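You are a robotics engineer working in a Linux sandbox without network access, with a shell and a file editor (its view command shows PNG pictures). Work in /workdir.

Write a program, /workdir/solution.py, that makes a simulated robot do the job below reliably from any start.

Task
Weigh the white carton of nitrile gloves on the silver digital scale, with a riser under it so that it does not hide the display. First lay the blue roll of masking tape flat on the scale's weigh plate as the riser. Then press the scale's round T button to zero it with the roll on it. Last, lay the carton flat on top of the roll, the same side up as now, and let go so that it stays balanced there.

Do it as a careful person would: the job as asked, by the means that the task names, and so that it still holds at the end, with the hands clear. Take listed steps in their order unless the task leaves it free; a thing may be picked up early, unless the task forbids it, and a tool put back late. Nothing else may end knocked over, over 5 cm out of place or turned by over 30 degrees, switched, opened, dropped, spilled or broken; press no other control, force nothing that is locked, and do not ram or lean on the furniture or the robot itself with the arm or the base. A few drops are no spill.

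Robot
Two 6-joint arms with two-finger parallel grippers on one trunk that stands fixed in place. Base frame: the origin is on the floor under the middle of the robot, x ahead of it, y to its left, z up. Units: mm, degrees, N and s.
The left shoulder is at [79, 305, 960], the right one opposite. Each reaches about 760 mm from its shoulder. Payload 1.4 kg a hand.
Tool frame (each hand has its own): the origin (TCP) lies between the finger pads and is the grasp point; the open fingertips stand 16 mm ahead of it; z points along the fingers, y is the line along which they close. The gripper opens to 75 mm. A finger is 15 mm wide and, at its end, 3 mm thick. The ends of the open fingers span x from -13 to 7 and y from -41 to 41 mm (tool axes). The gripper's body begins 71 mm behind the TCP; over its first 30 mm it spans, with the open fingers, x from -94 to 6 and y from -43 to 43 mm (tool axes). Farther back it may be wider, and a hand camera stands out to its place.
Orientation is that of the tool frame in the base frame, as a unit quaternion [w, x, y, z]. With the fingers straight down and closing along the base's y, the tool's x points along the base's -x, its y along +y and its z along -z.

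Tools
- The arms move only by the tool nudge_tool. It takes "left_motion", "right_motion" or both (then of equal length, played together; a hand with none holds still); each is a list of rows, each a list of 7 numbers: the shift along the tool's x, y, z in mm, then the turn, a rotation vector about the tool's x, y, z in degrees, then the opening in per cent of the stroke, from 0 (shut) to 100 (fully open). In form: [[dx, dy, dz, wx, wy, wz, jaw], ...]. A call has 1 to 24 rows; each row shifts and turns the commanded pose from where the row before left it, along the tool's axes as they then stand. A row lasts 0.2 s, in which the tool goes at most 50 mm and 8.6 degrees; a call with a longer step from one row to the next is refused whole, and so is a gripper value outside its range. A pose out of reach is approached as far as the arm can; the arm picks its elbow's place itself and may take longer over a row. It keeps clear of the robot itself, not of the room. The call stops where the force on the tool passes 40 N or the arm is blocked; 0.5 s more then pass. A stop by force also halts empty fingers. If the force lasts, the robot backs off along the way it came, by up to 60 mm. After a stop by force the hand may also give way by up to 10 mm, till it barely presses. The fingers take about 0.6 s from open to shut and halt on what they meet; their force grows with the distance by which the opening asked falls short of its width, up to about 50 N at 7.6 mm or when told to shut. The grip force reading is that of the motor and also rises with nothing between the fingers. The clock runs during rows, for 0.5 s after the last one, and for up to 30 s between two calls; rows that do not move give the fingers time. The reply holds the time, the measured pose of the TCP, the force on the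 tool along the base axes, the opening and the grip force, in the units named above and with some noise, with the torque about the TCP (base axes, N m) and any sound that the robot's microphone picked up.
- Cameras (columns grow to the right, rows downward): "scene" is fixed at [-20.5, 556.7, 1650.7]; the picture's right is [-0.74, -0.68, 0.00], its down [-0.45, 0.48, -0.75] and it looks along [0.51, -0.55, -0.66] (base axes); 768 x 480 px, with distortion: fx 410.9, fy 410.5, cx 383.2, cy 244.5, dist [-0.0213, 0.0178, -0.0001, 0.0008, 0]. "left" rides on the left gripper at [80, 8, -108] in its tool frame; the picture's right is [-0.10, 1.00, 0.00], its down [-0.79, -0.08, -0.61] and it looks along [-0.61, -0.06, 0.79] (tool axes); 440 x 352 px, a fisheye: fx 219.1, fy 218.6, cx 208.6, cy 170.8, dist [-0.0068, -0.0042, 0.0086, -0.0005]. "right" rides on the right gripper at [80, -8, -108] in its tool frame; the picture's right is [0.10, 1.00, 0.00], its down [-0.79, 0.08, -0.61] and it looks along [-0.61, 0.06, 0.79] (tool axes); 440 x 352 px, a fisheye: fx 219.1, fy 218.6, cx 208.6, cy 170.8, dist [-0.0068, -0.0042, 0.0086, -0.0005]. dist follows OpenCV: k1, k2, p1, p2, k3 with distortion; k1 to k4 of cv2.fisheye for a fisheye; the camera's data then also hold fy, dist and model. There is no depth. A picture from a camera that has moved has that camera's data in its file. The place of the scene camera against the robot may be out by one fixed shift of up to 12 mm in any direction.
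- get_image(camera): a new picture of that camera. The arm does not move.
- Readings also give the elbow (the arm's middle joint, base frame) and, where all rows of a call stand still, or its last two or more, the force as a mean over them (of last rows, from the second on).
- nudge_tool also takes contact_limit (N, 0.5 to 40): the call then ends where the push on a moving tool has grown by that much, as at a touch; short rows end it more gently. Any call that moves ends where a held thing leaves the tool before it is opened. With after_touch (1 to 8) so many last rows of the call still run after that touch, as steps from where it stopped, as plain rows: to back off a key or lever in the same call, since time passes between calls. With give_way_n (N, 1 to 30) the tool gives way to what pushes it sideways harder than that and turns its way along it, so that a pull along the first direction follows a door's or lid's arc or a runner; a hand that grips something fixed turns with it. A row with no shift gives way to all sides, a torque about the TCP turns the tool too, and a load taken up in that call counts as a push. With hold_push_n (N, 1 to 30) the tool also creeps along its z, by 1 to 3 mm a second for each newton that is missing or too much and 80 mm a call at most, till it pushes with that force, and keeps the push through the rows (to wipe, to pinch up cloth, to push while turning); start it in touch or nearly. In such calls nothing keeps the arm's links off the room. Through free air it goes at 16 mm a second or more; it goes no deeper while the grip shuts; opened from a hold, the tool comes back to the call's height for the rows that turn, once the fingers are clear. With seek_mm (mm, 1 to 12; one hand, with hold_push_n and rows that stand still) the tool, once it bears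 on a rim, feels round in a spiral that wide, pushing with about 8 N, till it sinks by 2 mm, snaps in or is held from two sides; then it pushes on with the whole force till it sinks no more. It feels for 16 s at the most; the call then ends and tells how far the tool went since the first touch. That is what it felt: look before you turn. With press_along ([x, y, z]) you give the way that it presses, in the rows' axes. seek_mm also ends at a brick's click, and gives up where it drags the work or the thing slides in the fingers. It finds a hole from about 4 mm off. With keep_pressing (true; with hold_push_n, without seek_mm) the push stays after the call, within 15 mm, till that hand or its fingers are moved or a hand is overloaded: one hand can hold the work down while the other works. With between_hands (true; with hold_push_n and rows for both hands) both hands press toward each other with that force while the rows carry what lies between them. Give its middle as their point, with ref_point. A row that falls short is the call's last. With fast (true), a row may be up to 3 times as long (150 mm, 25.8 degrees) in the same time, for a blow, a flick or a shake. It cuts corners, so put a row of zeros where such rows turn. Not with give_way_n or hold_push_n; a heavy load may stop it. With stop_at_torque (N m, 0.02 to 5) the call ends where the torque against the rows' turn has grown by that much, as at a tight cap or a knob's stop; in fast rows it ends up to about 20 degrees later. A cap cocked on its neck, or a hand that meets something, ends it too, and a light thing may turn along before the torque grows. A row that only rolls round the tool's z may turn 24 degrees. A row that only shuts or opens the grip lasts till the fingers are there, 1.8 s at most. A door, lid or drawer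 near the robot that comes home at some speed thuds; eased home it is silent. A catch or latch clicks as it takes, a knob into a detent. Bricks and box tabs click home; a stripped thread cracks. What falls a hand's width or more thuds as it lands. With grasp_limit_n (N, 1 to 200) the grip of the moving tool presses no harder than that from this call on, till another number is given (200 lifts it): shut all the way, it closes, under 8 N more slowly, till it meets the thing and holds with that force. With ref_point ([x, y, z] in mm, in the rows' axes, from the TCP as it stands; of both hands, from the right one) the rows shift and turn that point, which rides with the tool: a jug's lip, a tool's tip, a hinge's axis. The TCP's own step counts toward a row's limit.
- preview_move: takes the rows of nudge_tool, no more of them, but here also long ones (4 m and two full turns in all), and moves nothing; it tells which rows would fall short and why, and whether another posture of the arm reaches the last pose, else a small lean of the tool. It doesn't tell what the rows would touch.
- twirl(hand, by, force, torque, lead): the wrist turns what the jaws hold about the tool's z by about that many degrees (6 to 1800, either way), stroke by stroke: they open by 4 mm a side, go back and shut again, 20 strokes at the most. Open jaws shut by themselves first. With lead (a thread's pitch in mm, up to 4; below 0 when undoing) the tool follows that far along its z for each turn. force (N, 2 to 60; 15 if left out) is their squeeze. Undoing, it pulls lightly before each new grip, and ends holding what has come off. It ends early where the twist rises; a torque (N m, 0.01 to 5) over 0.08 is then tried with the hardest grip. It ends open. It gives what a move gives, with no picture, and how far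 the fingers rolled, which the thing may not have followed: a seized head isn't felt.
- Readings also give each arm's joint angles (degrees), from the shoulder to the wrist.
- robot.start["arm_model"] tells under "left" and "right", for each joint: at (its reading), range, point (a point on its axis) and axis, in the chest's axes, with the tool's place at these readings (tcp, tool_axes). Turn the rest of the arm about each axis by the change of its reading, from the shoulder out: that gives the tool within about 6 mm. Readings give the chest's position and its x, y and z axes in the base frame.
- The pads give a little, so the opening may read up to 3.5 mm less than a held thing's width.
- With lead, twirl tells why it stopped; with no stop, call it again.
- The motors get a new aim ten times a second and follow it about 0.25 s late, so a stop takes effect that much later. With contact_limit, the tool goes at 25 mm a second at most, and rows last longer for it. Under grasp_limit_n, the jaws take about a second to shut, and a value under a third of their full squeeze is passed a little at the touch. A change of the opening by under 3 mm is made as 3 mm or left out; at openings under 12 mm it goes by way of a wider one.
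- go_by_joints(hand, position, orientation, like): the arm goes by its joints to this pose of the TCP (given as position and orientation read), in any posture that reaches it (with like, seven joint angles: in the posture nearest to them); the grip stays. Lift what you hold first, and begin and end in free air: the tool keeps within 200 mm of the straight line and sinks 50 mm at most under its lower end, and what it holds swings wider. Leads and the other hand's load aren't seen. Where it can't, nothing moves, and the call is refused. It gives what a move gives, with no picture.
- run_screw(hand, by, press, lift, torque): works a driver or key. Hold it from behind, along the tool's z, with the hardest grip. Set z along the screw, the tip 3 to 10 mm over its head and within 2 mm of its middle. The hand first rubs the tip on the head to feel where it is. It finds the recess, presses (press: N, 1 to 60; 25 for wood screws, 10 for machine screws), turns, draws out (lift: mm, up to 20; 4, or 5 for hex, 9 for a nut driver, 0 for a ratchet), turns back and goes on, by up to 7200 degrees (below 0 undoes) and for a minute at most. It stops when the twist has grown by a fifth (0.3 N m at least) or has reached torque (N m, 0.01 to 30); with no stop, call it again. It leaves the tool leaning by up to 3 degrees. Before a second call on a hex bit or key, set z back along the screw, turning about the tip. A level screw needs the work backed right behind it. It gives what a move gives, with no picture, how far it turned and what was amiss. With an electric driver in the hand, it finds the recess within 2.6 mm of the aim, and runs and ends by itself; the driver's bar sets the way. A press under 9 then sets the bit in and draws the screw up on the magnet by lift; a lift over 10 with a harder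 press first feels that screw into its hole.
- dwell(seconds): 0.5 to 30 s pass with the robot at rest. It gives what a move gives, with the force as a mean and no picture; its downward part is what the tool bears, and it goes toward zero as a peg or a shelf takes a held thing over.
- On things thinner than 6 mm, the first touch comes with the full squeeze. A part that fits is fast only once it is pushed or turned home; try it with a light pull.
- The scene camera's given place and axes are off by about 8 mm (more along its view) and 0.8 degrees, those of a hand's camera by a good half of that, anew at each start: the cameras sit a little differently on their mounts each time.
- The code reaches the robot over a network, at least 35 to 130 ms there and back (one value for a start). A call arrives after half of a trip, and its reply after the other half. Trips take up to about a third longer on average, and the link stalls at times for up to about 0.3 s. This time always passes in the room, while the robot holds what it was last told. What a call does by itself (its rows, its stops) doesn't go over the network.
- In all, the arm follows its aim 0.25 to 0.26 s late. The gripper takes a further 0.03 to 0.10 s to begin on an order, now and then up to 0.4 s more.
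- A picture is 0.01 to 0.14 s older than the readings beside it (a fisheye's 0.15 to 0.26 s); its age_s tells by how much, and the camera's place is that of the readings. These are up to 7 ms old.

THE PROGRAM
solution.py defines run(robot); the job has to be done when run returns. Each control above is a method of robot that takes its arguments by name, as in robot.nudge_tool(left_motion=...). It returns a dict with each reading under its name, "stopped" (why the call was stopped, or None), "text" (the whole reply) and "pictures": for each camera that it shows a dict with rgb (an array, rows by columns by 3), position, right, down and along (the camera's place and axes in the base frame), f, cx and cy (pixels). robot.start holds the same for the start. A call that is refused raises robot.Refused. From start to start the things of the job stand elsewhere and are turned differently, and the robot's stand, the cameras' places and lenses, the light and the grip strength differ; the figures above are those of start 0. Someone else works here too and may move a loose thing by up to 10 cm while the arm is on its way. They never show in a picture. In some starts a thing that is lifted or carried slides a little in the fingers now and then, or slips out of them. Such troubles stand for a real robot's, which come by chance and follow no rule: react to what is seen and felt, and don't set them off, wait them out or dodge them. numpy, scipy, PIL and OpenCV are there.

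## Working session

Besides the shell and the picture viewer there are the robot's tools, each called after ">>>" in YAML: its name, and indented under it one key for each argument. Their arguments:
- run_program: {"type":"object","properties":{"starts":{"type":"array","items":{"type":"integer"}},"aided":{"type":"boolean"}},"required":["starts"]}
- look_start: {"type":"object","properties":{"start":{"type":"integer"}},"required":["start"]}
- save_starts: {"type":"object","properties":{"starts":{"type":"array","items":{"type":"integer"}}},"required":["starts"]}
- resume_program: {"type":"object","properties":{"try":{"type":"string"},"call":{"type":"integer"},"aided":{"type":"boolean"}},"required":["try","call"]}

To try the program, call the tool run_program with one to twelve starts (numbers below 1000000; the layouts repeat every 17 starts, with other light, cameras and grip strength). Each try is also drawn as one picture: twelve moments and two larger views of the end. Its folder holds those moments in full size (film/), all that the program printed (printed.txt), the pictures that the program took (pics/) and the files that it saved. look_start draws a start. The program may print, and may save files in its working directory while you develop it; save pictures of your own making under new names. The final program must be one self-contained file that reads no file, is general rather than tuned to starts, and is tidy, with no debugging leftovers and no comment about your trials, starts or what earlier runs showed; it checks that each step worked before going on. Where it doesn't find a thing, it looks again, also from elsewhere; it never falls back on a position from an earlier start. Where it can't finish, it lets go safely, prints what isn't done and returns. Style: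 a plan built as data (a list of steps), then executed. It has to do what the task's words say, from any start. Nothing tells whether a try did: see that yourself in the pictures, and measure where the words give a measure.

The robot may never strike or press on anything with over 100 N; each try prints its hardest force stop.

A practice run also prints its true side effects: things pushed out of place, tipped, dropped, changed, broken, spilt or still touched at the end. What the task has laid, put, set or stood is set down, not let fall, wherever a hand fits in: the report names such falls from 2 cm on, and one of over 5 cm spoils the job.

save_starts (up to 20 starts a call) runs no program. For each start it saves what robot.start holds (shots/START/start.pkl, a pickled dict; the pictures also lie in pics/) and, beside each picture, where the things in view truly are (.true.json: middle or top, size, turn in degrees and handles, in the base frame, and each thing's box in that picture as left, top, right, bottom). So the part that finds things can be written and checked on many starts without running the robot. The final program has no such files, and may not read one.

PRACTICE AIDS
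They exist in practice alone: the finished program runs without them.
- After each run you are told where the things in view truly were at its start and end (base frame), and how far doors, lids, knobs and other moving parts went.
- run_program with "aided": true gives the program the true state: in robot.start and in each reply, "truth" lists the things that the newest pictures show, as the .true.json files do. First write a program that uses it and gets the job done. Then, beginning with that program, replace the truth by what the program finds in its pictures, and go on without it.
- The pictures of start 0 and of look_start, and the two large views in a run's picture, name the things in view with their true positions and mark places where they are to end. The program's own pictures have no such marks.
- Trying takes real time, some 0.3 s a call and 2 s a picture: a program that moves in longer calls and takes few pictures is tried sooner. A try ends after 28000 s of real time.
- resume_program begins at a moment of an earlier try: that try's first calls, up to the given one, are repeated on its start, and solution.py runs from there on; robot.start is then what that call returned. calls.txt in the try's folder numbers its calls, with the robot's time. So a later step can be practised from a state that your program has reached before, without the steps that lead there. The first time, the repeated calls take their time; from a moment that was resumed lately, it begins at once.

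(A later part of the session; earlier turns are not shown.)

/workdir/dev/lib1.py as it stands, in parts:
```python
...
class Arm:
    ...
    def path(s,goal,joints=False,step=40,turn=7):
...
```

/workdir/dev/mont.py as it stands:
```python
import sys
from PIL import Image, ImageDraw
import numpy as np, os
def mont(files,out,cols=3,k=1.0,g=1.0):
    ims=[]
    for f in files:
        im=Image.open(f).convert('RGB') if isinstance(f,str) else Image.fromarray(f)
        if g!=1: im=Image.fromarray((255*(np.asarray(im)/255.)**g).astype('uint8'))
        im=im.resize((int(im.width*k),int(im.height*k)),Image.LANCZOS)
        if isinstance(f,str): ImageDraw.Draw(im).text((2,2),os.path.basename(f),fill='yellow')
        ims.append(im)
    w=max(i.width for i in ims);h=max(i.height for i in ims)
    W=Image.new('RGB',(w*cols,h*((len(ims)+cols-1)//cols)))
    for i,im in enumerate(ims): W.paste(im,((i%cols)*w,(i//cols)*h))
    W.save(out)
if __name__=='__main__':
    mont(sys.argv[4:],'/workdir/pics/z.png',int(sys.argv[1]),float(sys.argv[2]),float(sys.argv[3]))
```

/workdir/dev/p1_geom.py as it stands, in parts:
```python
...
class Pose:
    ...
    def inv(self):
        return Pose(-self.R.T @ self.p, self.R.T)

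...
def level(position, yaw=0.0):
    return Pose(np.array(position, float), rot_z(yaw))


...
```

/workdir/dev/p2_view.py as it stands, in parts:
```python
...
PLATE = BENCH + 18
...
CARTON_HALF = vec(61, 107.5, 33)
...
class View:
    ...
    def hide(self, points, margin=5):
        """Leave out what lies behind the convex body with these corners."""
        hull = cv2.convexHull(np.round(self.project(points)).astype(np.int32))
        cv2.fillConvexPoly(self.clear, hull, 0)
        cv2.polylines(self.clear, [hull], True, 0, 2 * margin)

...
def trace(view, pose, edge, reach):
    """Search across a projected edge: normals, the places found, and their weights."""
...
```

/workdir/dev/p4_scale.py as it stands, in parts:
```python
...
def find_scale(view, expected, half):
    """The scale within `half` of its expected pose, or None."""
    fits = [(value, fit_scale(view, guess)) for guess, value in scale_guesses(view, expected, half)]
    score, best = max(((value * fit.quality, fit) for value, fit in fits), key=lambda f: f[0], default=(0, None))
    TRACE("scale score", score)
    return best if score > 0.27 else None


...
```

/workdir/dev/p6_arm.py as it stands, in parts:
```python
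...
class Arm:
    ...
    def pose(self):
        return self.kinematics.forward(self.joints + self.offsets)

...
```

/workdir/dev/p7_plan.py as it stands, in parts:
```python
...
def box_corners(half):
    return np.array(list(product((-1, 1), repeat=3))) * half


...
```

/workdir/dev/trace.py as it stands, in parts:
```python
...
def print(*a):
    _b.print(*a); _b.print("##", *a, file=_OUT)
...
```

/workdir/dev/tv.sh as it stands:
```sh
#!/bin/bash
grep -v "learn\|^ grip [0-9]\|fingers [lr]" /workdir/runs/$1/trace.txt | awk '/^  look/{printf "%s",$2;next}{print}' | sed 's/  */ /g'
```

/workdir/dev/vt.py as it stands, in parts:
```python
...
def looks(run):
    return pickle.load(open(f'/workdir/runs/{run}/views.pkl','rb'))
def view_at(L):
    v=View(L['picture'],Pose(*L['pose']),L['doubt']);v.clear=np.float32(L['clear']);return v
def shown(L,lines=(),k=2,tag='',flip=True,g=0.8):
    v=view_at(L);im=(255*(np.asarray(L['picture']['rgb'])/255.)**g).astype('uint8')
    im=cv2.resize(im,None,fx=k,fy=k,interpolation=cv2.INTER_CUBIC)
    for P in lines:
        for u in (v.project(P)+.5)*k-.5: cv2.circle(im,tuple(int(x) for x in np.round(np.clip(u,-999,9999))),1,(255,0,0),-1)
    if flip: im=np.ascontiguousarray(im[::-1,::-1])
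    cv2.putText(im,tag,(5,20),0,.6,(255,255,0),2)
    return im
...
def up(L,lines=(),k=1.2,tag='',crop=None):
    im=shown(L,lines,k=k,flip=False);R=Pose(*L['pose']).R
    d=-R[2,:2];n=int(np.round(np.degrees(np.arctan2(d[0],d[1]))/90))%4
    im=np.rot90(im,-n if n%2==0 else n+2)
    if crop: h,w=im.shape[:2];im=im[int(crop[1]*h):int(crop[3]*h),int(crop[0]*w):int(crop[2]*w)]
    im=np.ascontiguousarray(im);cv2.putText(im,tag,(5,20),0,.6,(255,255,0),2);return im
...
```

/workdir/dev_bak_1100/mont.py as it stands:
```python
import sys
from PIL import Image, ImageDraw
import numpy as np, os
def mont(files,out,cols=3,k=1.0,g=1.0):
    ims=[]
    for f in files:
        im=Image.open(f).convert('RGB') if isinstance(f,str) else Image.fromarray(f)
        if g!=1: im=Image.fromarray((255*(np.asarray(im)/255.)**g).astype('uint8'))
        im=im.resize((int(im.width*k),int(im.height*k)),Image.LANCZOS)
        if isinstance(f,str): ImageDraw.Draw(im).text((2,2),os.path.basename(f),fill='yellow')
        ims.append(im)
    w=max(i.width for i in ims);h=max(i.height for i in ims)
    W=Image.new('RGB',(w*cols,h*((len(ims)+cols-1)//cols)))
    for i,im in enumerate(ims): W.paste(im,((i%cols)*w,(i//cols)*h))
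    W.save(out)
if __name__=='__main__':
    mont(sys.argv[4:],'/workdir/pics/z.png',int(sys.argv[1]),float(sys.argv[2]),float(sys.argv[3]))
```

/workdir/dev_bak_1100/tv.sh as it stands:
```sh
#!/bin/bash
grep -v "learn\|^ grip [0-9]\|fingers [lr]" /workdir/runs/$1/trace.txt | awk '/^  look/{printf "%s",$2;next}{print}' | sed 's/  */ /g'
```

>>> run_program:
  starts: [51,53,47,50,45,40]

```text
start 51: the program ran to its end; ended at 289 s after 193 calls; force stops 0; side effects: none; picture: runs/024_start51/film.png
truly, at the start (base frame, mm): masking tape middle [620.0, 244.0, 952.0], turned 101.0 degrees; digital scale pan top [588.0, 70.0, 958.0], turned -90.0 degrees; digital scale tare button middle [484.0, 15.0, 959.0], slid to -0.0 (shut 0.0, open 2.0); box of nitrile gloves middle [590.0, -220.0, 1098.0], turned -90.0 degrees; bolt middle [516.0, -253.0, 958.0], turned 82.0 degrees; parts bin middle [590.0, -220.0, 1002.0], turned -90.0 degrees; raw timing cover middle [228.0, -734.0, 735.0], turned -93.0 degrees; digital scale middle [570.0, 70.0, 949.0], turned -90.0 degrees
truly, at the end (base frame, mm): masking tape middle [588.0, 69.0, 970.0], turned 83.0 degrees; digital scale pan top [588.0, 70.0, 958.0], turned -90.0 degrees; digital scale tare button middle [484.0, 15.0, 959.0], slid to -0.0 (shut 0.0, open 2.0); box of nitrile gloves middle [586.0, 69.0, 1016.0], turned -89.0 degrees; bolt middle [516.0, -253.0, 958.0], turned 83.0 degrees; parts bin middle [590.0, -220.0, 1002.0], turned -90.0 degrees; digital scale middle [570.0, 70.0, 949.0], turned -90.0 degrees
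truly, parts that move: digital scale tare button slides from 0 (shut) to 2 (open) mm: -0 at the start, -0 to 2 on the way, -0 at the end
RIG [ 40. -12.   0.] -9 right
Done: the carton lies on the roll on the zeroed scale.

start 53: the program ran to its end; ended at 270 s after 196 calls; force stops 0; side effects: none; picture: runs/024_start53/film.png
truly, at the start (base frame, mm): masking tape middle [572.0, 141.0, 952.0], turned -157.0 degrees; digital scale pan top [588.0, -40.0, 958.0], turned -90.0 degrees; digital scale tare button middle [484.0, -95.0, 959.0], slid to -0.0 (shut 0.0, open 2.0); box of nitrile gloves middle [590.0, -270.0, 1098.0], turned -90.0 degrees; bolt middle [502.0, -303.0, 953.0], turned 75.0 degrees; bolt middle [516.0, -303.0, 958.0], turned 82.0 degrees; bolt middle [529.0, -303.0, 953.0], turned 95.0 degrees; bolt middle [497.0, -238.0, 953.0], turned -109.0 degrees; bolt middle [537.0, -299.0, 961.0], turned 78.0 degrees; bolt middle [516.0, -241.0, 960.0], turned -96.0 degrees; bolt middle [562.0, -302.0, 953.0], turned 66.0 degrees; bolt middle [528.0, -237.0, 953.0], turned -94.0 degrees; bolt middle [572.0, -305.0, 958.0], turned 86.0 degrees; bolt middle [538.0, -238.0, 960.0], turned -97.0 degrees; bolt middle [560.0, -237.0, 953.0], turned -70.0 degrees; bolt middle [575.0, -236.0, 956.0], turned -89.0 degrees
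truly, at the end (base frame, mm): masking tape middle [583.0, -38.0, 970.0], turned -166.0 degrees; digital scale pan top [588.0, -40.0, 958.0], turned -90.0 degrees; digital scale tare button middle [484.0, -95.0, 959.0], slid to -0.0 (shut 0.0, open 2.0); box of nitrile gloves middle [582.0, -40.0, 1016.0], turned -87.0 degrees; bolt middle [502.0, -303.0, 953.0], turned 75.0 degrees; bolt middle [516.0, -303.0, 958.0], turned 83.0 degrees; bolt middle [529.0, -303.0, 953.0], turned 95.0 degrees; bolt middle [537.0, -299.0, 961.0], turned 78.0 degrees; bolt middle [497.0, -238.0, 953.0], turned -108.0 degrees; bolt middle [515.0, -241.0, 959.0], turned -96.0 degrees; bolt middle [561.0, -302.0, 953.0], turned 66.0 degrees; bolt middle [528.0, -237.0, 953.0], turned -95.0 degrees; bolt middle [573.0, -305.0, 958.0], turned 85.0 degrees; bolt middle [538.0, -239.0, 960.0], turned -97.0 degrees; bolt middle [591.0, -303.0, 953.0], turned 86.0 degrees; bolt middle [560.0, -237.0, 953.0], turned -70.0 degrees
truly, parts that move: digital scale tare button slides from 0 (shut) to 2 (open) mm: -0 at the start, -0 to 2 on the way, -0 at the end
RIG [ 38. -14.   0.] -7 right
Done: the carton lies on the roll on the zeroed scale.

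start 47: the program ran to its end; ended at 209 s after 147 calls; force stops 0; side effects: none; picture: runs/024_start47/film.png
truly, at the start (base frame, mm): masking tape middle [595.0, 299.0, 952.0], turned -57.0 degrees; digital scale pan top [610.0, 90.0, 958.0], turned -90.0 degrees; digital scale tare button middle [506.0, 35.0, 959.0], slid to -0.0 (shut 0.0, open 2.0); box of nitrile gloves middle [690.0, -170.0, 1098.0], turned -90.0 degrees; bolt middle [602.0, -203.0, 953.0], turned 75.0 degrees; bolt middle [616.0, -203.0, 958.0], turned 82.0 degrees; bolt middle [629.0, -203.0, 953.0], turned 95.0 degrees; bolt middle [597.0, -138.0, 953.0], turned -109.0 degrees; bolt middle [637.0, -199.0, 961.0], turned 78.0 degrees; bolt middle [616.0, -141.0, 960.0], turned -96.0 degrees; digital scale middle [592.0, 90.0, 949.0], turned -90.0 degrees; bolt middle [628.0, -137.0, 953.0], turned -94.0 degrees; bolt middle [662.0, -202.0, 953.0], turned 66.0 degrees; bolt middle [638.0, -138.0, 960.0], turned -97.0 degrees; bolt middle [672.0, -205.0, 958.0], turned 86.0 degrees; bolt middle [660.0, -137.0, 953.0], turned -70.0 degrees
truly, at the end (base frame, mm): masking tape middle [611.0, 90.0, 970.0], turned -78.0 degrees; digital scale pan top [610.0, 90.0, 958.0], turned -90.0 degrees; digital scale tare button middle [506.0, 35.0, 959.0], slid to -0.0 (shut 0.0, open 2.0); box of nitrile gloves middle [617.0, 89.0, 1016.0], turned -100.0 degrees; bolt middle [602.0, -203.0, 953.0], turned 75.0 degrees; bolt middle [616.0, -203.0, 958.0], turned 82.0 degrees; bolt middle [629.0, -203.0, 953.0], turned 95.0 degrees; bolt middle [637.0, -199.0, 961.0], turned 78.0 degrees; bolt middle [597.0, -138.0, 953.0], turned -108.0 degrees; bolt middle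 [661.0, -202.0, 953.0], turned 66.0 degrees; bolt middle [615.0, -141.0, 959.0], turned -96.0 degrees; bolt middle [672.0, -205.0, 958.0], turned 85.0 degrees; bolt middle [628.0, -137.0, 953.0], turned -95.0 degrees; bolt middle [638.0, -138.0, 960.0], turned -97.0 degrees; bolt middle [691.0, -203.0, 953.0], turned 86.0 degrees; raw timing cover middle [328.0, -684.0, 735.0], turned -93.0 degrees
truly, parts that move: digital scale tare button slides from 0 (shut) to 2 (open) mm: -0 at the start, -0 to 2 on the way, -0 at the end
RIG [-22.  -2.   0.] -22 right
Done: the carton lies on the roll on the zeroed scale.

start 50: the program ran to its end; ended at 282 s after 196 calls; force stops 0; side effects: none; picture: runs/024_start50/film.png
truly, at the start (base frame, mm): masking tape middle [573.0, 248.0, 952.0], turned -7.0 degrees; digital scale pan top [688.0, 42.0, 958.0], turned -90.0 degrees; digital scale tare button middle [584.0, -13.0, 959.0], slid to -0.0 (shut 0.0, open 2.0); box of nitrile gloves middle [690.0, -270.0, 1098.0], turned -90.0 degrees; bolt middle [616.0, -241.0, 960.0], turned -96.0 degrees; bolt middle [628.0, -237.0, 953.0], turned -94.0 degrees; bolt middle [638.0, -238.0, 960.0], turned -97.0 degrees; bolt middle [660.0, -237.0, 953.0], turned -70.0 degrees; bolt middle [675.0, -236.0, 956.0], turned -89.0 degrees; bolt middle [689.0, -237.0, 953.0], turned -105.0 degrees; parts bin middle [690.0, -270.0, 1002.0], turned -90.0 degrees
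truly, at the end (base frame, mm): masking tape middle [688.0, 43.0, 970.0], turned -4.0 degrees; digital scale pan top [688.0, 42.0, 958.0], turned -90.0 degrees; digital scale tare button middle [584.0, -13.0, 959.0], slid to -0.0 (shut 0.0, open 2.0); box of nitrile gloves middle [692.0, 44.0, 1016.0], turned -91.0 degrees; bolt middle [615.0, -241.0, 959.0], turned -96.0 degrees; bolt middle [628.0, -237.0, 953.0], turned -95.0 degrees; bolt middle [638.0, -239.0, 960.0], turned -97.0 degrees; bolt middle [660.0, -237.0, 953.0], turned -70.0 degrees; bolt middle [675.0, -237.0, 956.0], turned -89.0 degrees; parts bin middle [690.0, -270.0, 1002.0], turned -90.0 degrees; bolt middle [688.0, -237.0, 953.0], turned -104.0 degrees; bolt middle [699.0, -239.0, 959.0], turned -111.0 degrees
truly, parts that move: digital scale tare button slides from 0 (shut) to 2 (open) mm: -0 at the start, -0 to 0.3 on the way, -0 at the end
RIG [10.  7.  0.] 2 right
Done: the carton lies on the roll on the zeroed scale.

start 45: the program ran to its end; ended at 234 s after 155 calls; force stops 0; side effects: none; picture: runs/024_start45/film.png
truly, at the start (base frame, mm): masking tape middle [577.0, 254.0, 952.0], turned -157.0 degrees; digital scale pan top [588.0, -10.0, 958.0], turned -90.0 degrees; digital scale tare button middle [484.0, -65.0, 959.0], slid to -0.0 (shut 0.0, open 2.0); box of nitrile gloves middle [690.0, -270.0, 1098.0], turned -90.0 degrees; bolt middle [616.0, -303.0, 958.0], turned 82.0 degrees; bolt middle [616.0, -241.0, 960.0], turned -96.0 degrees; bolt middle [629.0, -303.0, 953.0], turned 95.0 degrees; bolt middle [628.0, -237.0, 953.0], turned -94.0 degrees; bolt middle [637.0, -299.0, 961.0], turned 78.0 degrees; bolt middle [638.0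, -238.0, 960.0], turned -97.0 degrees; bolt middle [662.0, -302.0, 953.0], turned 66.0 degrees; bolt middle [660.0, -237.0, 953.0], turned -70.0 degrees; bolt middle [672.0, -305.0, 958.0], turned 86.0 degrees; bolt middle [675.0, -236.0, 956.0], turned -89.0 degrees; bolt middle [692.0, -303.0, 953.0], turned 86.0 degrees; bolt middle [689.0, -237.0, 953.0], turned -105.0 degrees
truly, at the end (base frame, mm): masking tape middle [594.0, -15.0, 970.0], turned 179.0 degrees; digital scale pan top [588.0, -10.0, 958.0], turned -90.0 degrees; digital scale tare button middle [484.0, -65.0, 959.0], slid to -0.0 (shut 0.0, open 2.0); box of nitrile gloves middle [595.0, -15.0, 1016.0], turned -87.0 degrees; bolt middle [616.0, -303.0, 958.0], turned 83.0 degrees; bolt middle [629.0, -303.0, 953.0], turned 95.0 degrees; bolt middle [637.0, -299.0, 961.0], turned 78.0 degrees; bolt middle [615.0, -241.0, 959.0], turned -96.0 degrees; bolt middle [628.0, -237.0, 953.0], turned -95.0 degrees; bolt middle [661.0, -302.0, 953.0], turned 66.0 degrees; bolt middle [638.0, -239.0, 960.0], turned -97.0 degrees; bolt middle [672.0, -305.0, 958.0], turned 85.0 degrees; bolt middle [660.0, -237.0, 953.0], turned -70.0 degrees; bolt middle [691.0, -303.0, 953.0], turned 86.0 degrees; bolt middle [675.0, -237.0, 956.0], turned -89.0 degrees; parts bin middle [690.0, -270.0, 1002.0], turned -90.0 degrees
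truly, parts that move: digital scale tare button slides from 0 (shut) to 2 (open) mm: -0 at the start, -0 to 2 on the way, -0 at the end
RIG [-11.   0.   0.] 17 right
Done: the carton lies on the roll on the zeroed scale.

start 40: the program ran to its end; ended at 242 s after 164 calls; force stops 0; side effects: none; picture: runs/024_start40/film.png
truly, at the start (base frame, mm): masking tape middle [618.0, 379.0, 952.0], turned -141.0 degrees; digital scale pan top [599.0, 90.0, 958.0], turned -90.0 degrees; digital scale tare button middle [495.0, 35.0, 959.0], slid to -0.0 (shut 0.0, open 2.0); box of nitrile gloves middle [690.0, -170.0, 1098.0], turned -90.0 degrees; bolt middle [629.0, -203.0, 953.0], turned 95.0 degrees; digital scale middle [581.0, 90.0, 949.0], turned -90.0 degrees; bolt middle [637.0, -199.0, 961.0], turned 78.0 degrees; raw timing cover middle [328.0, -684.0, 735.0], turned -93.0 degrees; parts bin middle [690.0, -170.0, 1002.0], turned -90.0 degrees; chip brush middle [80.0, -630.0, 759.0], turned -87.0 degrees
truly, at the end (base frame, mm): masking tape middle [598.0, 97.0, 970.0], turned -160.0 degrees; digital scale pan top [599.0, 90.0, 958.0], turned -90.0 degrees; digital scale tare button middle [495.0, 35.0, 959.0], slid to -0.0 (shut 0.0, open 2.0); box of nitrile gloves middle [597.0, 101.0, 1016.0], turned -84.0 degrees; bolt middle [629.0, -203.0, 953.0], turned 95.0 degrees; bolt middle [637.0, -199.0, 961.0], turned 78.0 degrees; raw timing cover middle [328.0, -684.0, 735.0], turned -93.0 degrees; digital scale middle [581.0, 90.0, 949.0], turned -90.0 degrees
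truly, parts that move: digital scale tare button slides from 0 (shut) to 2 (open) mm: -0 at the start, -0 to 2 on the way, -0 at the end
RIG [25. 20.  0.] 15 right
Done: the carton lies on the roll on the zeroed scale.
```

```bash
cd /workdir/dev; python3 ev.py 024; ./tv.sh 024_start50 | grep -v surprise | sed -n '/STEP zero/,/STEP lay the carton/p' | cut -c1-140; grep -h surprise /workdir/runs/024*/trace.txt | awk '{print $2}' | sort -n | awk '{a[NR]=$1}END{print NR,a[int(NR*.5)],a[int(NR*.9)],a[int(NR*.97)],a[NR-2],a[NR-1],a[NR]}'
```

```text
024_start40 scale jump [16. 28.] | w[29, 29]click | ] 15 right | shift [23.18 15.84 0] 14.16 | left [-26. 84.  0] -30 False | shift [23.27 15.73 0] 14.09 | carton jump [27. 29.] | carton jump [-26. -31.] | shift [23.36 15.59 0] 14.05
024_start45 scale jump [-9. 38.] | no scale@scale | w[29, 30]click |  0.] 17 right | shift [-10.98 -0.74 0] 17.63 | right [-16. -84.  0] 15 False | shift [-10.99 -0.75 0] 17.62 | carton jump [-13.  28.] | carton jump [ 14. -28.] | shift [-10.97 -0.69 0] 17.7 | carton jump [-13.  28.]
024_start47 w[29, 29]click |  0.] -22 right | carton jump [-32.   1.] | carton jump [33. -1.] | carton jump [-34.   2.] | shift [-25.68 -5.3 0] -23.35 | right [ 14. -84.  0] 20 False | shift [-25.64 -5.2 0] -23.29 | shift [-25.61 -5.21 0] -23.29 | carton slid [-6.0, 5.4, -0.1] [-0.1, 0.7, 2.2] q0.96
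024_start50 roll jump [ 79. -22.] | no roll@roll | w[29, 30]click | ] 2 right | shift [9.13 7.03 0] 2.49 | right [14. 84. 0] -20 True | shift [9.07 6.9 0] 2.41 | shift [9.11 7.01 0] 2.47 | right [ 4. -88.  0] 0 False
024_start51 w[29, 29]click |  0.] -9 right | carton jump [ 30. -14.] | carton jump [-28.  11.] | shift [40.47 -11.64 0] -9.76 | right [-26. -84.  0] 20 False | shift [40.49 -11.71 0] -9.74 | right [ 14. -84.  0] 20 True | shift [40.43 -11.56 0] -9.57 | shift [40.36 -11.23 0] -9.45 | left [14. 84. 0] -20 False | carton jump [-22.  21.] | carton slid [-9.2, -3.1, -0.0] [-0.1, -0.2, -3.7] q0.98
024_start53 roll jump [67. -7.] | scale jump [27. 17.] | roll jump [28. 23.] | w[31, 30]click |  0.] -7 right | carton jump [29. 15.] | carton jump [-29. -15.] | carton jump [30. 13.] | shift [37.95 -14.5 0] -8.36 | right [ 14. -84.  0] 30 True | shift [37.96 -14.51 0] -8.39 | carton jump [36.  4.] | carton jump [-37.  -4.] | shift [37.93 -14.56 0] -8.43 | carton jump [34.  8.] | right [14. 84. 0] -10 False | carton jump [34. -0.] | carton jump [-35.   0.] | carton jump [33. -1.]
STEP zero the scale with its T button real 82
 t62 l [520 20 1048] err [-1.4 0.4 -2.8] [0 0.5 0] sl39 w0.0 
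#10 scale score 0.43
 found scale [678.4 43.5 962.6] [1.2 -1.2 -0.6] q0.75
 t64 l [566 -9 1004] err [0.4 -0.3 2.7] [-0.3 -0.3 -0] sl18 w0.0 
 t65 l [566 -9 1004] err [-0.8 1.1 -2.6] [0.3 0.2 -0.2] sl18 w0.0 
 t66 l [566 -9 1004] err [1.1 -0.1 -0.3] [0.2 -0 -0.1] sl18 w0.0 
#11 scale score 0.37
 found scale [674.3 44.1 958.3] [-0.2 1.8 -1.6] q0.67
 t68 l [569 -6 993] err [0.9 -0.1 -2.3] [0 0.2 0.3] sl23 w0.0 
 t69 l [569 -6 993] err [1 -0 0.4] [0.2 -0.2 -0.1] sl23 w0.0 
#12 scale score 0.35
 found scale [682.2 44.5 961.1] [-0.5 -0.7 -2.3] q0.64
 t71 l [569 -2 987] err [-0.9 -0.7 1.9] [0.2 0.1 -0.2] sl27 w0.0 
 t72 l [569 -2 987] err [-0.3 0.7 -0.4] [-0.1 -0.2 0] sl27 w0.0 
 t74 l [569 -2 966] err [5 -2.4 11.3] [-1.3 -2.1 -0] sl36 w0.0 click
#13 t76 l [569 -2 1003] err [1.9 1.8 0.9] [-0.1 -0.2 0.3] sl19 w0.0 
 t78 l [526 23 1048] err [0.8 -0.4 1.5] [-0.3 -0.5 0.1] sl36 w0.0 
#14 scale score 0.37
 found scale [681 43.5 957.8] [0.7 -0.9 -0.4] q0.66
 t81 l [459 135 1091] err [-1.4 1.6 1.3] [0.2 0 -0] sl17 w0.0 
#15 scale score 0.45
 found scale [675.9 48.4 956.8] [-0 0.3 0.1] q0.76
 found roll [684.1 45.8 955.4] [-1.7 -1.2 -0] q1.00
 offset [8.11 -1.5 -2.01]
 width [np.float64(29.25), np.float64(30.0)] click
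STEP lay the carton on the roll real 112
211 0.38 1.72 2.97 6.84 7.36 16.42
```

View /workdir/runs/024_start50/film.png

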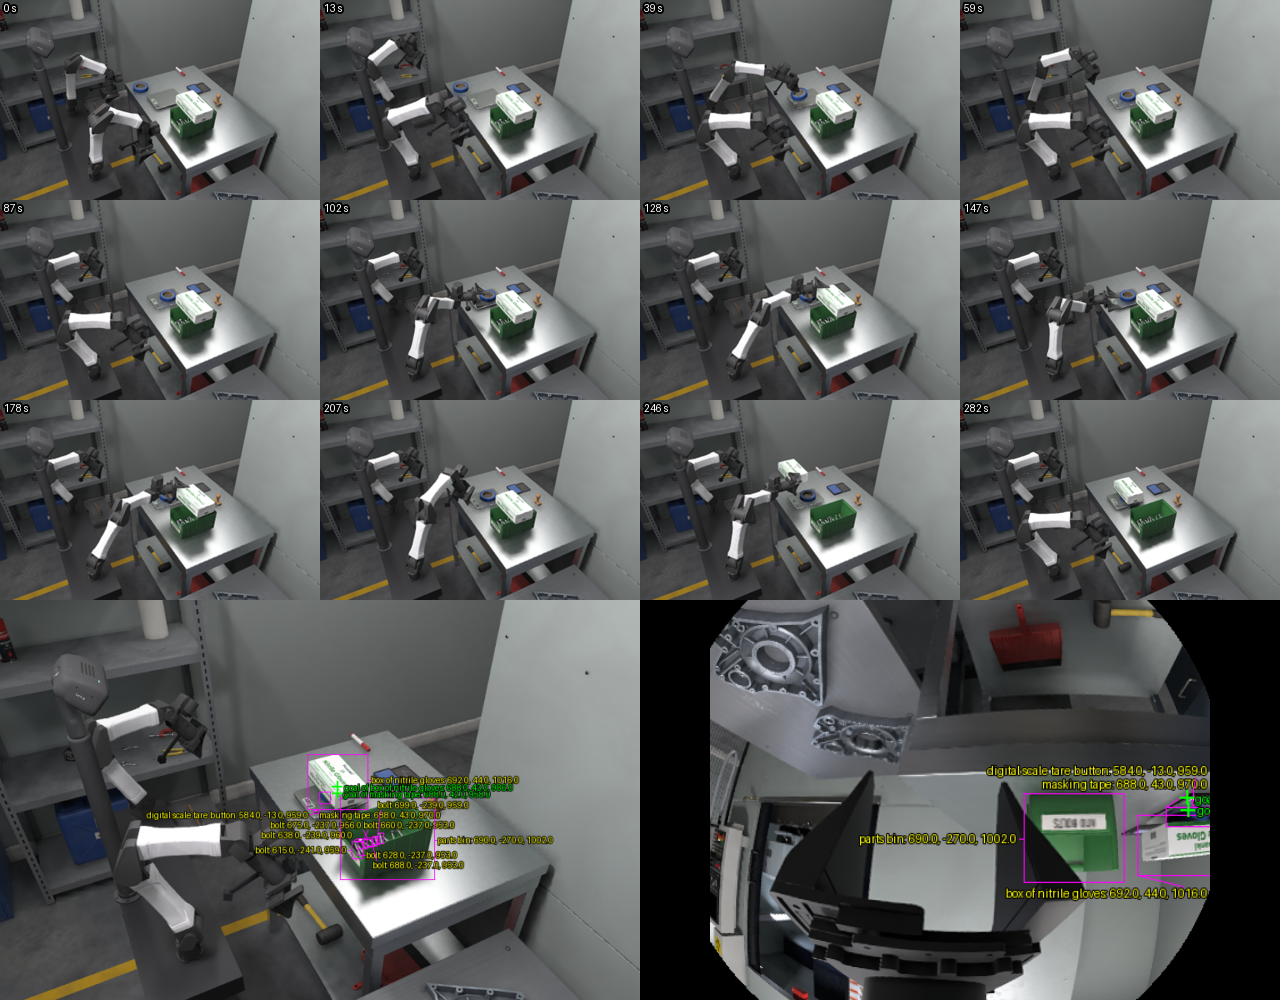

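```bash
cd /workdir/dev; python3 - <<'E'
import sys; sys.path.insert(0,'.')
from vt import *
L=looks('024_start50')
ims=[shown(L[i],k=1.5,tag=str(i)) for i in (12,13,14,len(L)-1)]
cv2.imwrite('/tmp/a.png',cv2.cvtColor(np.vstack([np.hstack(ims[:2]),np.hstack(ims[2:])]),cv2.COLOR_RGB2BGR))
E
```

```text
(no output)
```

View /tmp/a.png

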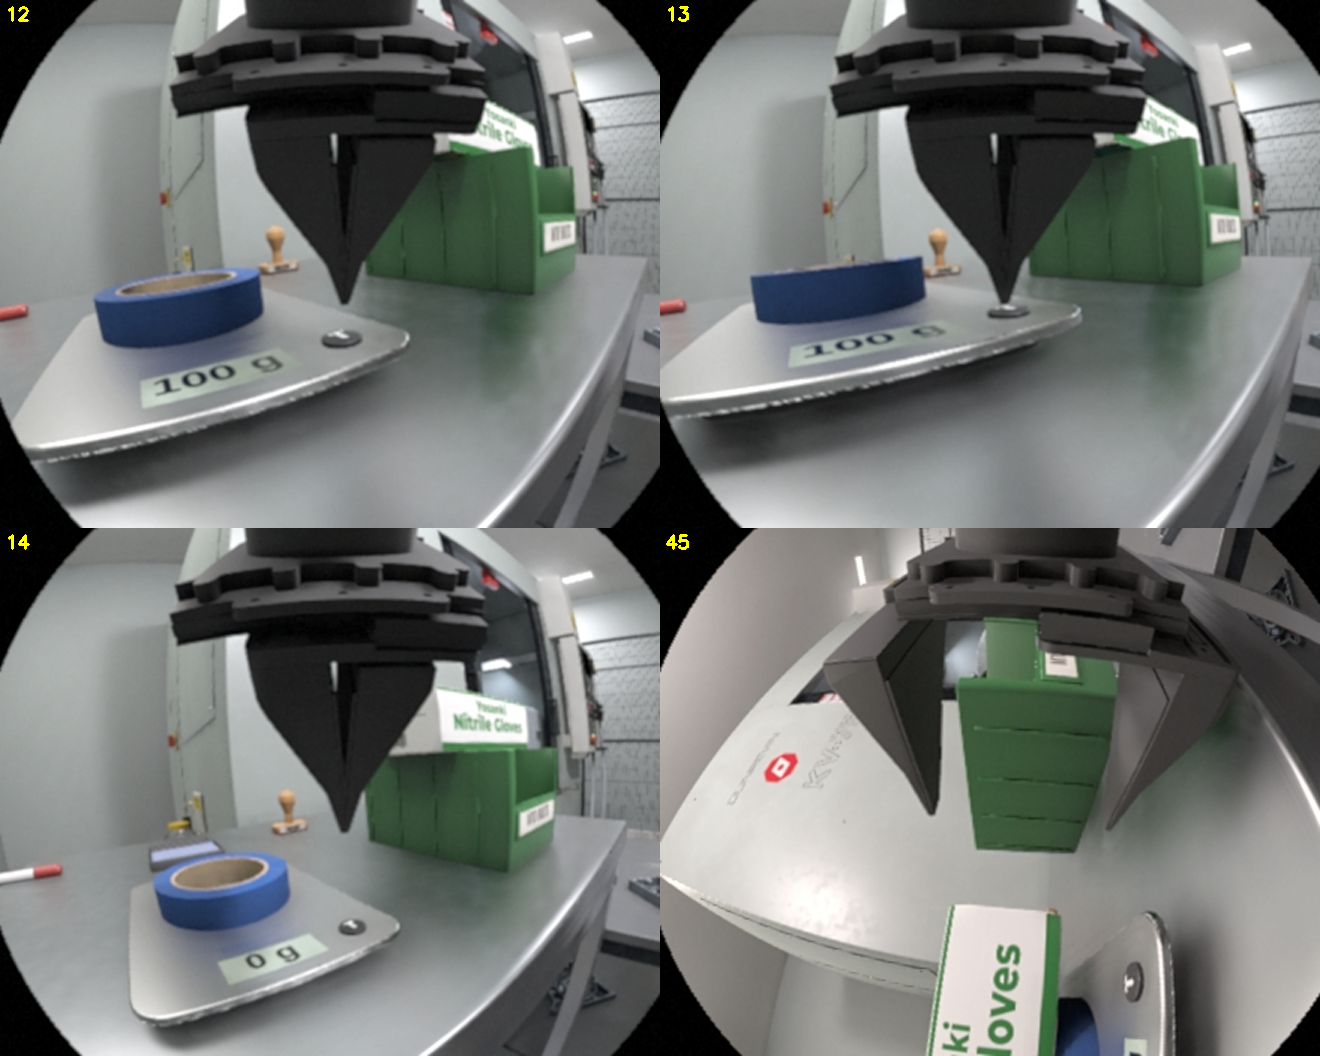

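```bash
cd /workdir/dev; ./tv.sh 024_start50 | grep -v surprise | sed -n '/STEP lay the roll/,/STEP zero/p' | cut -c1-140; ./tv.sh 024_start45 | grep -v surprise | sed -n '/STEP lay the roll/,/STEP lay the carton/p' | cut -c1-140
```

```text
STEP lay the roll on the weigh plate real 18
 t15 r [301 -397 1030] err [-1 -2.1 -0] [0.2 -0.1 -0.4] sl35 w75.0 
 t18 l [448 268 1075] err [0.1 0.1 -0.5] [-0.1 -0.1 0.5] sl22 w75.0 
#0 found roll [583.8 238.6 948.9] [-1.8 -4.1 -0] q0.96
 t20 l [460 134 1093] err [0.8 -0.2 0.3] [0.2 -0 0.2] sl15 w75.0 
#1 scale score 0.38
 found scale [674.7 37.5 960.9] [-0.7 0.1 -1.4] q0.73
 take RollTake(side=1, tilt=45, yaw=-6.186704952897058, lean=0)
 t26 l [491 293 1060] err [-0.7 -0.8 -2.4] [0.2 0.4 -0.5] sl51 w48.0 
#2 found roll [565.2 250 939.3] [-0.1 -1.4 -0] q0.95
 t28 l [542 297 1003] err [-0.4 -0.3 1.8] [-0 -0.3 -0.1] sl64 w48.0 
#3 found roll [644 228.3 940.2] [-0.1 -0.5 0] q0.88
 t30 l [626 276 1003] err [0.5 0.5 -0.6] [0.1 -0.3 -0.2] sl41 w48.0 
#4 found roll [641.1 228.9 942.3] [0.1 -0.1 0] q0.96
 t32 l [647 275 961] err [-0.4 0.3 -1.3] [0 0.5 -0] sl42 w48.0 
#5 found roll NONE
 t36 l [625 276 1003] err [-0.6 -0.5 -4.9] [0.1 0.9 0.1] sl42 w19.2 
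#6 held roll [618.9 229.1 979] moved [-0.1 -0.1 1.9] [-0.8 1.7 -0] q0.59 w 19.2
 t39 l [611 87 1014] err [0.9 -0.2 4] [-0.4 -0.7 -0] sl53 w19.2 
#7 held roll [605.2 41.2 1000.6] moved [0.4 0.9 0.8] [0.1 -0.9 -0] q0.60 w 19.2
 scale score 0.31
 found scale [676.9 45.5 957.1] [0.4 0.4 -0.9] q0.69
 t44 l [677 94 1003] err [0.5 -1.9 1] [-0.1 -0.5 0.1] sl2 w19.2 
#8 held roll [671.3 47 987.1] moved [0.1 0.4 0.3] [0.1 -0.6 -0] q0.58 w 19.2
 t46 l [674 93 992] err [0.3 0.4 -1.5] [0 0.2 0] sl2 w19.2 
 t48 l [677 92 979] err [0.3 0.4 8.7] [-0.4 -0.8 0.2] sl4 w19.2 
 t51 l [677 94 988] err [0 0 0] [0 0 0] sl5 w19.2 relax 
 t54 l [657 101 1030] err [0.1 -0.2 3.8] [-0.1 -0.3 -0.1] sl6 w48.2 
 t57 l [457 137 1093] err [1 0.1 -0.7] [0.1 0 0.3] sl18 w48.2 
#9 scale score 0.35
 found scale [670.3 43.4 954.7] [-1 0.8 -0.6] q0.64
 found roll [680.3 43.4 956.6] [-0.2 -1.4 0] q1.00
 offset [6.89 -2.16 -2.26]
STEP zero the scale with its T button real 82
STEP lay the roll on the weigh plate real 20
 t16 r [301 -397 1030] err [-0.5 -1 0.9] [-0 0 -0.1] sl35 w75.0 
 t19 l [469 251 1075] err [0.1 -0.3 -1.1] [-0.1 -0 -0.3] sl20 w75.0 
#0 found roll [579.1 251.3 932.6] [-2.7 -0.5 -0] q1.00
 t23 l [444 61 1093] err [0.3 -0.8 1.8] [0 -0.3 -0] sl9 w75.0 
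#1 scale score 0.49
 found scale [587.8 3.9 959.5] [-0.5 0.8 2.3] q0.86
 take RollTake(side=1, tilt=45, yaw=-4.178053711216561, lean=0)
 t28 l [499 308 1060] err [-1.1 0.3 -2.6] [-0 0.4 -0] sl48 w48.1 
#2 found roll [580.4 262.4 938.8] [-0.9 -0.5 -0] q0.99
 t30 l [560 310 1003] err [-4.3 0.2 -2.3] [0.1 0.6 -0.2] sl59 w48.1 
 t31 l [560 310 1003] err [-0.1 0.5 0] [-0.2 -0 0.2] sl59 w48.1 
#3 found roll [579.5 262.4 942.4] [-0.6 -0.1 0] q0.98
 t33 l [562 310 1003] err [0 0.1 -0.6] [0.1 -0.1 -0.2] sl59 w48.1 
#4 found roll [579.6 262.4 940.2] [0 0.1 -0] q0.99
 t35 l [583 309 961] err [-0.2 0.2 0.1] [0.1 0.1 -0.3] sl66 w48.1 
#5 found roll [580.9 260.8 940.2] [0.1 1.1 0] q0.84
 t39 l [561 309 1003] err [2.6 -1.3 0.8] [0 -0.2 -0.1] sl58 w19.5 
#6 held roll [560.8 262.2 985.8] moved [0.3 1.4 3] [-0.5 1.5 -0] q0.51 w 19.5
 t44 l [571 43 1006] err [-0.6 0.2 0.5] [0 0.2 0.1] sl40 w19.5 
#7 held roll [549.5 5.7 989.9] moved [0.1 2.3 1.4] [0.5 -2.7 0] q0.69 w 19.5
 scale score 0.37
 found scale [595.6 -0.8 959.3] [0.2 0.1 2.3] q0.75
 t47 l [611 40 994] err [0.6 0.3 0.7] [0.1 -0.4 0.4] sl5 w19.5 
#8 held roll [588.8 3.4 979.7] moved [-1.2 1 1.3] [-0.5 -0.5 0] q0.72 w 19.5
 t49 l [617 37 983] err [-1 1.6 -0.3] [-0.1 0.2 0.1] sl1 w19.5 
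 t51 l [620 35 970] err [1 -1.4 8.6] [-0.4 -1.2 -0.3] sl4 w19.3 
 t53 l [622 35 978] err [0 0 0] [0 0 0] sl4 w19.3 relax 
 t57 l [602 44 1020] err [-0.5 -0.3 -4.6] [0.2 0.7 -0] sl3 w48.3 
 t59 l [439 87 1093] err [0.4 -1 -2.2] [-0.1 0.2 0] sl13 w48.3 
#9 scale score 0.41
 found scale [593.4 5.8 956.5] [1.4 0.9 1.3] q0.75
 found roll [605.6 -6.5 956.2] [-1 -0.8 0] q0.98
 offset [10.95 -9.13 -1.91]
STEP zero the scale with its T button real 83
 t64 l [449 -19 1048] err [-0.2 -0.2 1] [-0 0 0.3] sl38 w0.0 
#10 scale score 0.39
 found scale [596.2 1.5 961.5] [0.3 -1.4 1.9] q0.72
 t67 l [488 -54 1004] err [-0.2 1.5 1.2] [0.2 0.1 -0] sl29 w0.0 
#11 scale score 0.28
 found scale [593.1 -0 957.6] [-0.8 -0.1 1.1] q0.51
 t69 l [486 -52 992] err [-0.4 -0.8 -2.5] [0.2 0.2 -0.2] sl38 w0.0 
 t70 l [486 -52 992] err [-0.6 -1.1 -2.5] [0.3 0.2 -0.1] sl38 w0.0 
 t71 l [486 -52 992] err [0.8 0.1 1] [-0.4 -0.1 0] sl38 w0.0 
#12 scale score 0.26
 found scale NONE
 found roll [600.6 -0.8 959] [0.2 0.1 -0] q0.87
 t73 l [486 -52 987] err [-0.5 -0.4 3.1] [-0.1 -0.4 -0] sl40 w0.0 
 t74 l [486 -52 987] err [-1.2 2.2 0.9] [0.3 0.2 0.2] sl40 w0.0 
 t75 l [486 -52 987] err [1.1 -0.2 -0.6] [-0 -0 0.1] sl40 w0.0 
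 t77 l [486 -52 966] err [1.3 -0.5 11.6] [-0.7 -1.1 0.1] sl50 w0.0 click
#13 t79 l [486 -52 1003] err [-0.7 0.9 -1.7] [0.1 0.1 -0] sl32 w0.0 
 t81 l [447 -20 1048] err [-0.3 0.9 -1.1] [0.4 0.4 0] sl38 w0.0 
#14 scale score 0.35
 found scale [593.1 3.4 958.4] [1 -0.7 1.9] q0.65
 t84 l [435 90 1091] err [-0.7 -0.4 4.8] [-0.2 -0.7 -0.2] sl15 w0.0 
#15 scale score 0.46
 found scale [591.1 6.6 956] [0.3 0.8 1.5] q0.78
 found roll [601 -1.5 956.4] [-1.8 0 0] q0.99
 offset [9.51 -6.48 -1.58]
 width [np.float64(29.25), np.float64(30.0)] click
STEP lay the carton on the roll real 115
```

```bash
cd /workdir/dev; python3 - <<'E'
import glob,re,numpy as np
for d in sorted(glob.glob('/workdir/runs/02[0-4]*')):
    last=None;held=False;out=[]
    for l in open(d+'/trace.txt'):
        n=[float(x) for x in re.findall(r'-?\d+\.?\d*',l)]
        if 'held carton' in l: held=True
        if 'relax' in l: held=False
        if 'found scale [' in l: sc=np.array(n[:3])
        if 'found roll [' in l:
            if held: out.append(((np.array(n[:3])-last).round(),(np.array(n[:3])-sc).round()[:2]))
            else: last=np.array(n[:3])
    print(d[-11:],*[f'{a}{b}' for a,b in out],end=' ; ')
E
```

```text
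020_start17 [ 9. -3. -1.][ 7. -3.] ; 020_start19 [ 5. -6.  0.][ 3. -5.] [ 5. -5.  0.][ 3. -4.] ; 020_start20 [ 5. -4. -1.][ 9. -5.] ; 020_start21 [ 8.  3. -1.][9. 1.] ; 020_start23 [ -2. -13.  -3.][ 1. -7.] ; 020_start24 [ 1. -2. -0.][-0. -5.] ; 021_start25 [ 1. -5. -1.][  3. -10.] ; 021_start26 [-1. -5.  1.][ 4. -5.] ; 021_start27 ; 021_start28 [-5. -6.  3.][-2. -2.] [-2.  6.  4.][ 0. 10.] ; 021_start31 [-6. -5. -0.][-6. -8.] ; 021_start33 [2. 1. 8.][ 5. -5.] ; 022_start19 [ 9.  1. -1.][ 9. -3.] ; 022_start27 [-0. -6. -1.][ 2. -6.] ; 022_start28 [-6. -6.  3.][-2. -2.] ; 022_start29 [ -7. -12.  -2.][ -4. -10.] ; 022_start30 [ 2. -1. -0.][-0. -4.] ; 022_start32 [ 8.  9. -1.][19.  9.] ; 023_start34 ; 023_start36 [50. 23.  0.][50. 20.] [15.  1. -2.][20. -2.] ; 023_start38 [-16.  -1.  -2.][-20.   2.] ; 023_start41 [-5.  4. 12.][-3.  5.] ; 024_start40 [ -3. -26.  -5.][ -2. -20.] ; 024_start45 [-10.  -5.   3.][  4. -14.] ; 024_start47 [-13. -14.   6.][  1. -19.] ; 024_start50 [ -7. -16.   1.][ -8. -12.] ; 024_start51 [ 6. -2. -2.][ 9. -5.] ; 024_start53 [  7. -10.   0.][ 4. -7.] ; 
```

```bash
cd /workdir/dev; cat > cs.py <<'E'
from vt import *
scores=[]
def TRACE(k,*a):
    if k=='scale score': scores.append(a[0])
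import vt; vt.TRACE=TRACE
ims=[]
for d in sorted(glob.glob('/workdir/runs/02[2-4]*')):
    held=False;cur=None;L=None
    for l in open(d+'/trace.txt'):
        n=[float(x) for x in re.findall(r'-?\d+\.?\d*',l)]
        if l.startswith('  look'): cur=int(n[0])
        if 'held carton' in l: held=True
        if 'relax' in l: held=False
        if 'found scale [' in l: sc=level([n[0],n[1],PLATE],n[5])
        if 'found roll [' in l and held:
            L=L or looks(d.split('/')[-1]); v=view_at(L[cur])
            v.hide(hp(box_corners(CARTON_HALF)))
            f=vt.find_scale(v,sc,(50,50))
            print(d[-11:],round(scores[-1],2),f and (f.pose.inv()(n[:3])).round(),f and round(f.pose.yaw,1))
            ims.append(up(L[cur],k=0.8,tag=d[-7:]))
        if 'held carton [' in l: hp=level(n[:3],0)
from mont import mont
mont(ims[:15],'/tmp/a.png',5)
E
timeout 250 python3 cs.py
```

```text
022_start19 0.15 None None
022_start27 0.08 None None
022_start28 0.08 None None
022_start29 0.04 None None
022_start30 0.16 None None
022_start32 0.05 None None
023_start36 0.3 [-3.  3. -2.] -1.0
023_start36 0.12 None None
023_start38 0.13 None None
023_start41 0.12 None None
024_start40 0.04 None None
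024_start45 0.05 None None
024_start47 0.08 None None
024_start50 0.12 None None
024_start51 0.12 None None
024_start53 0.14 None None
```

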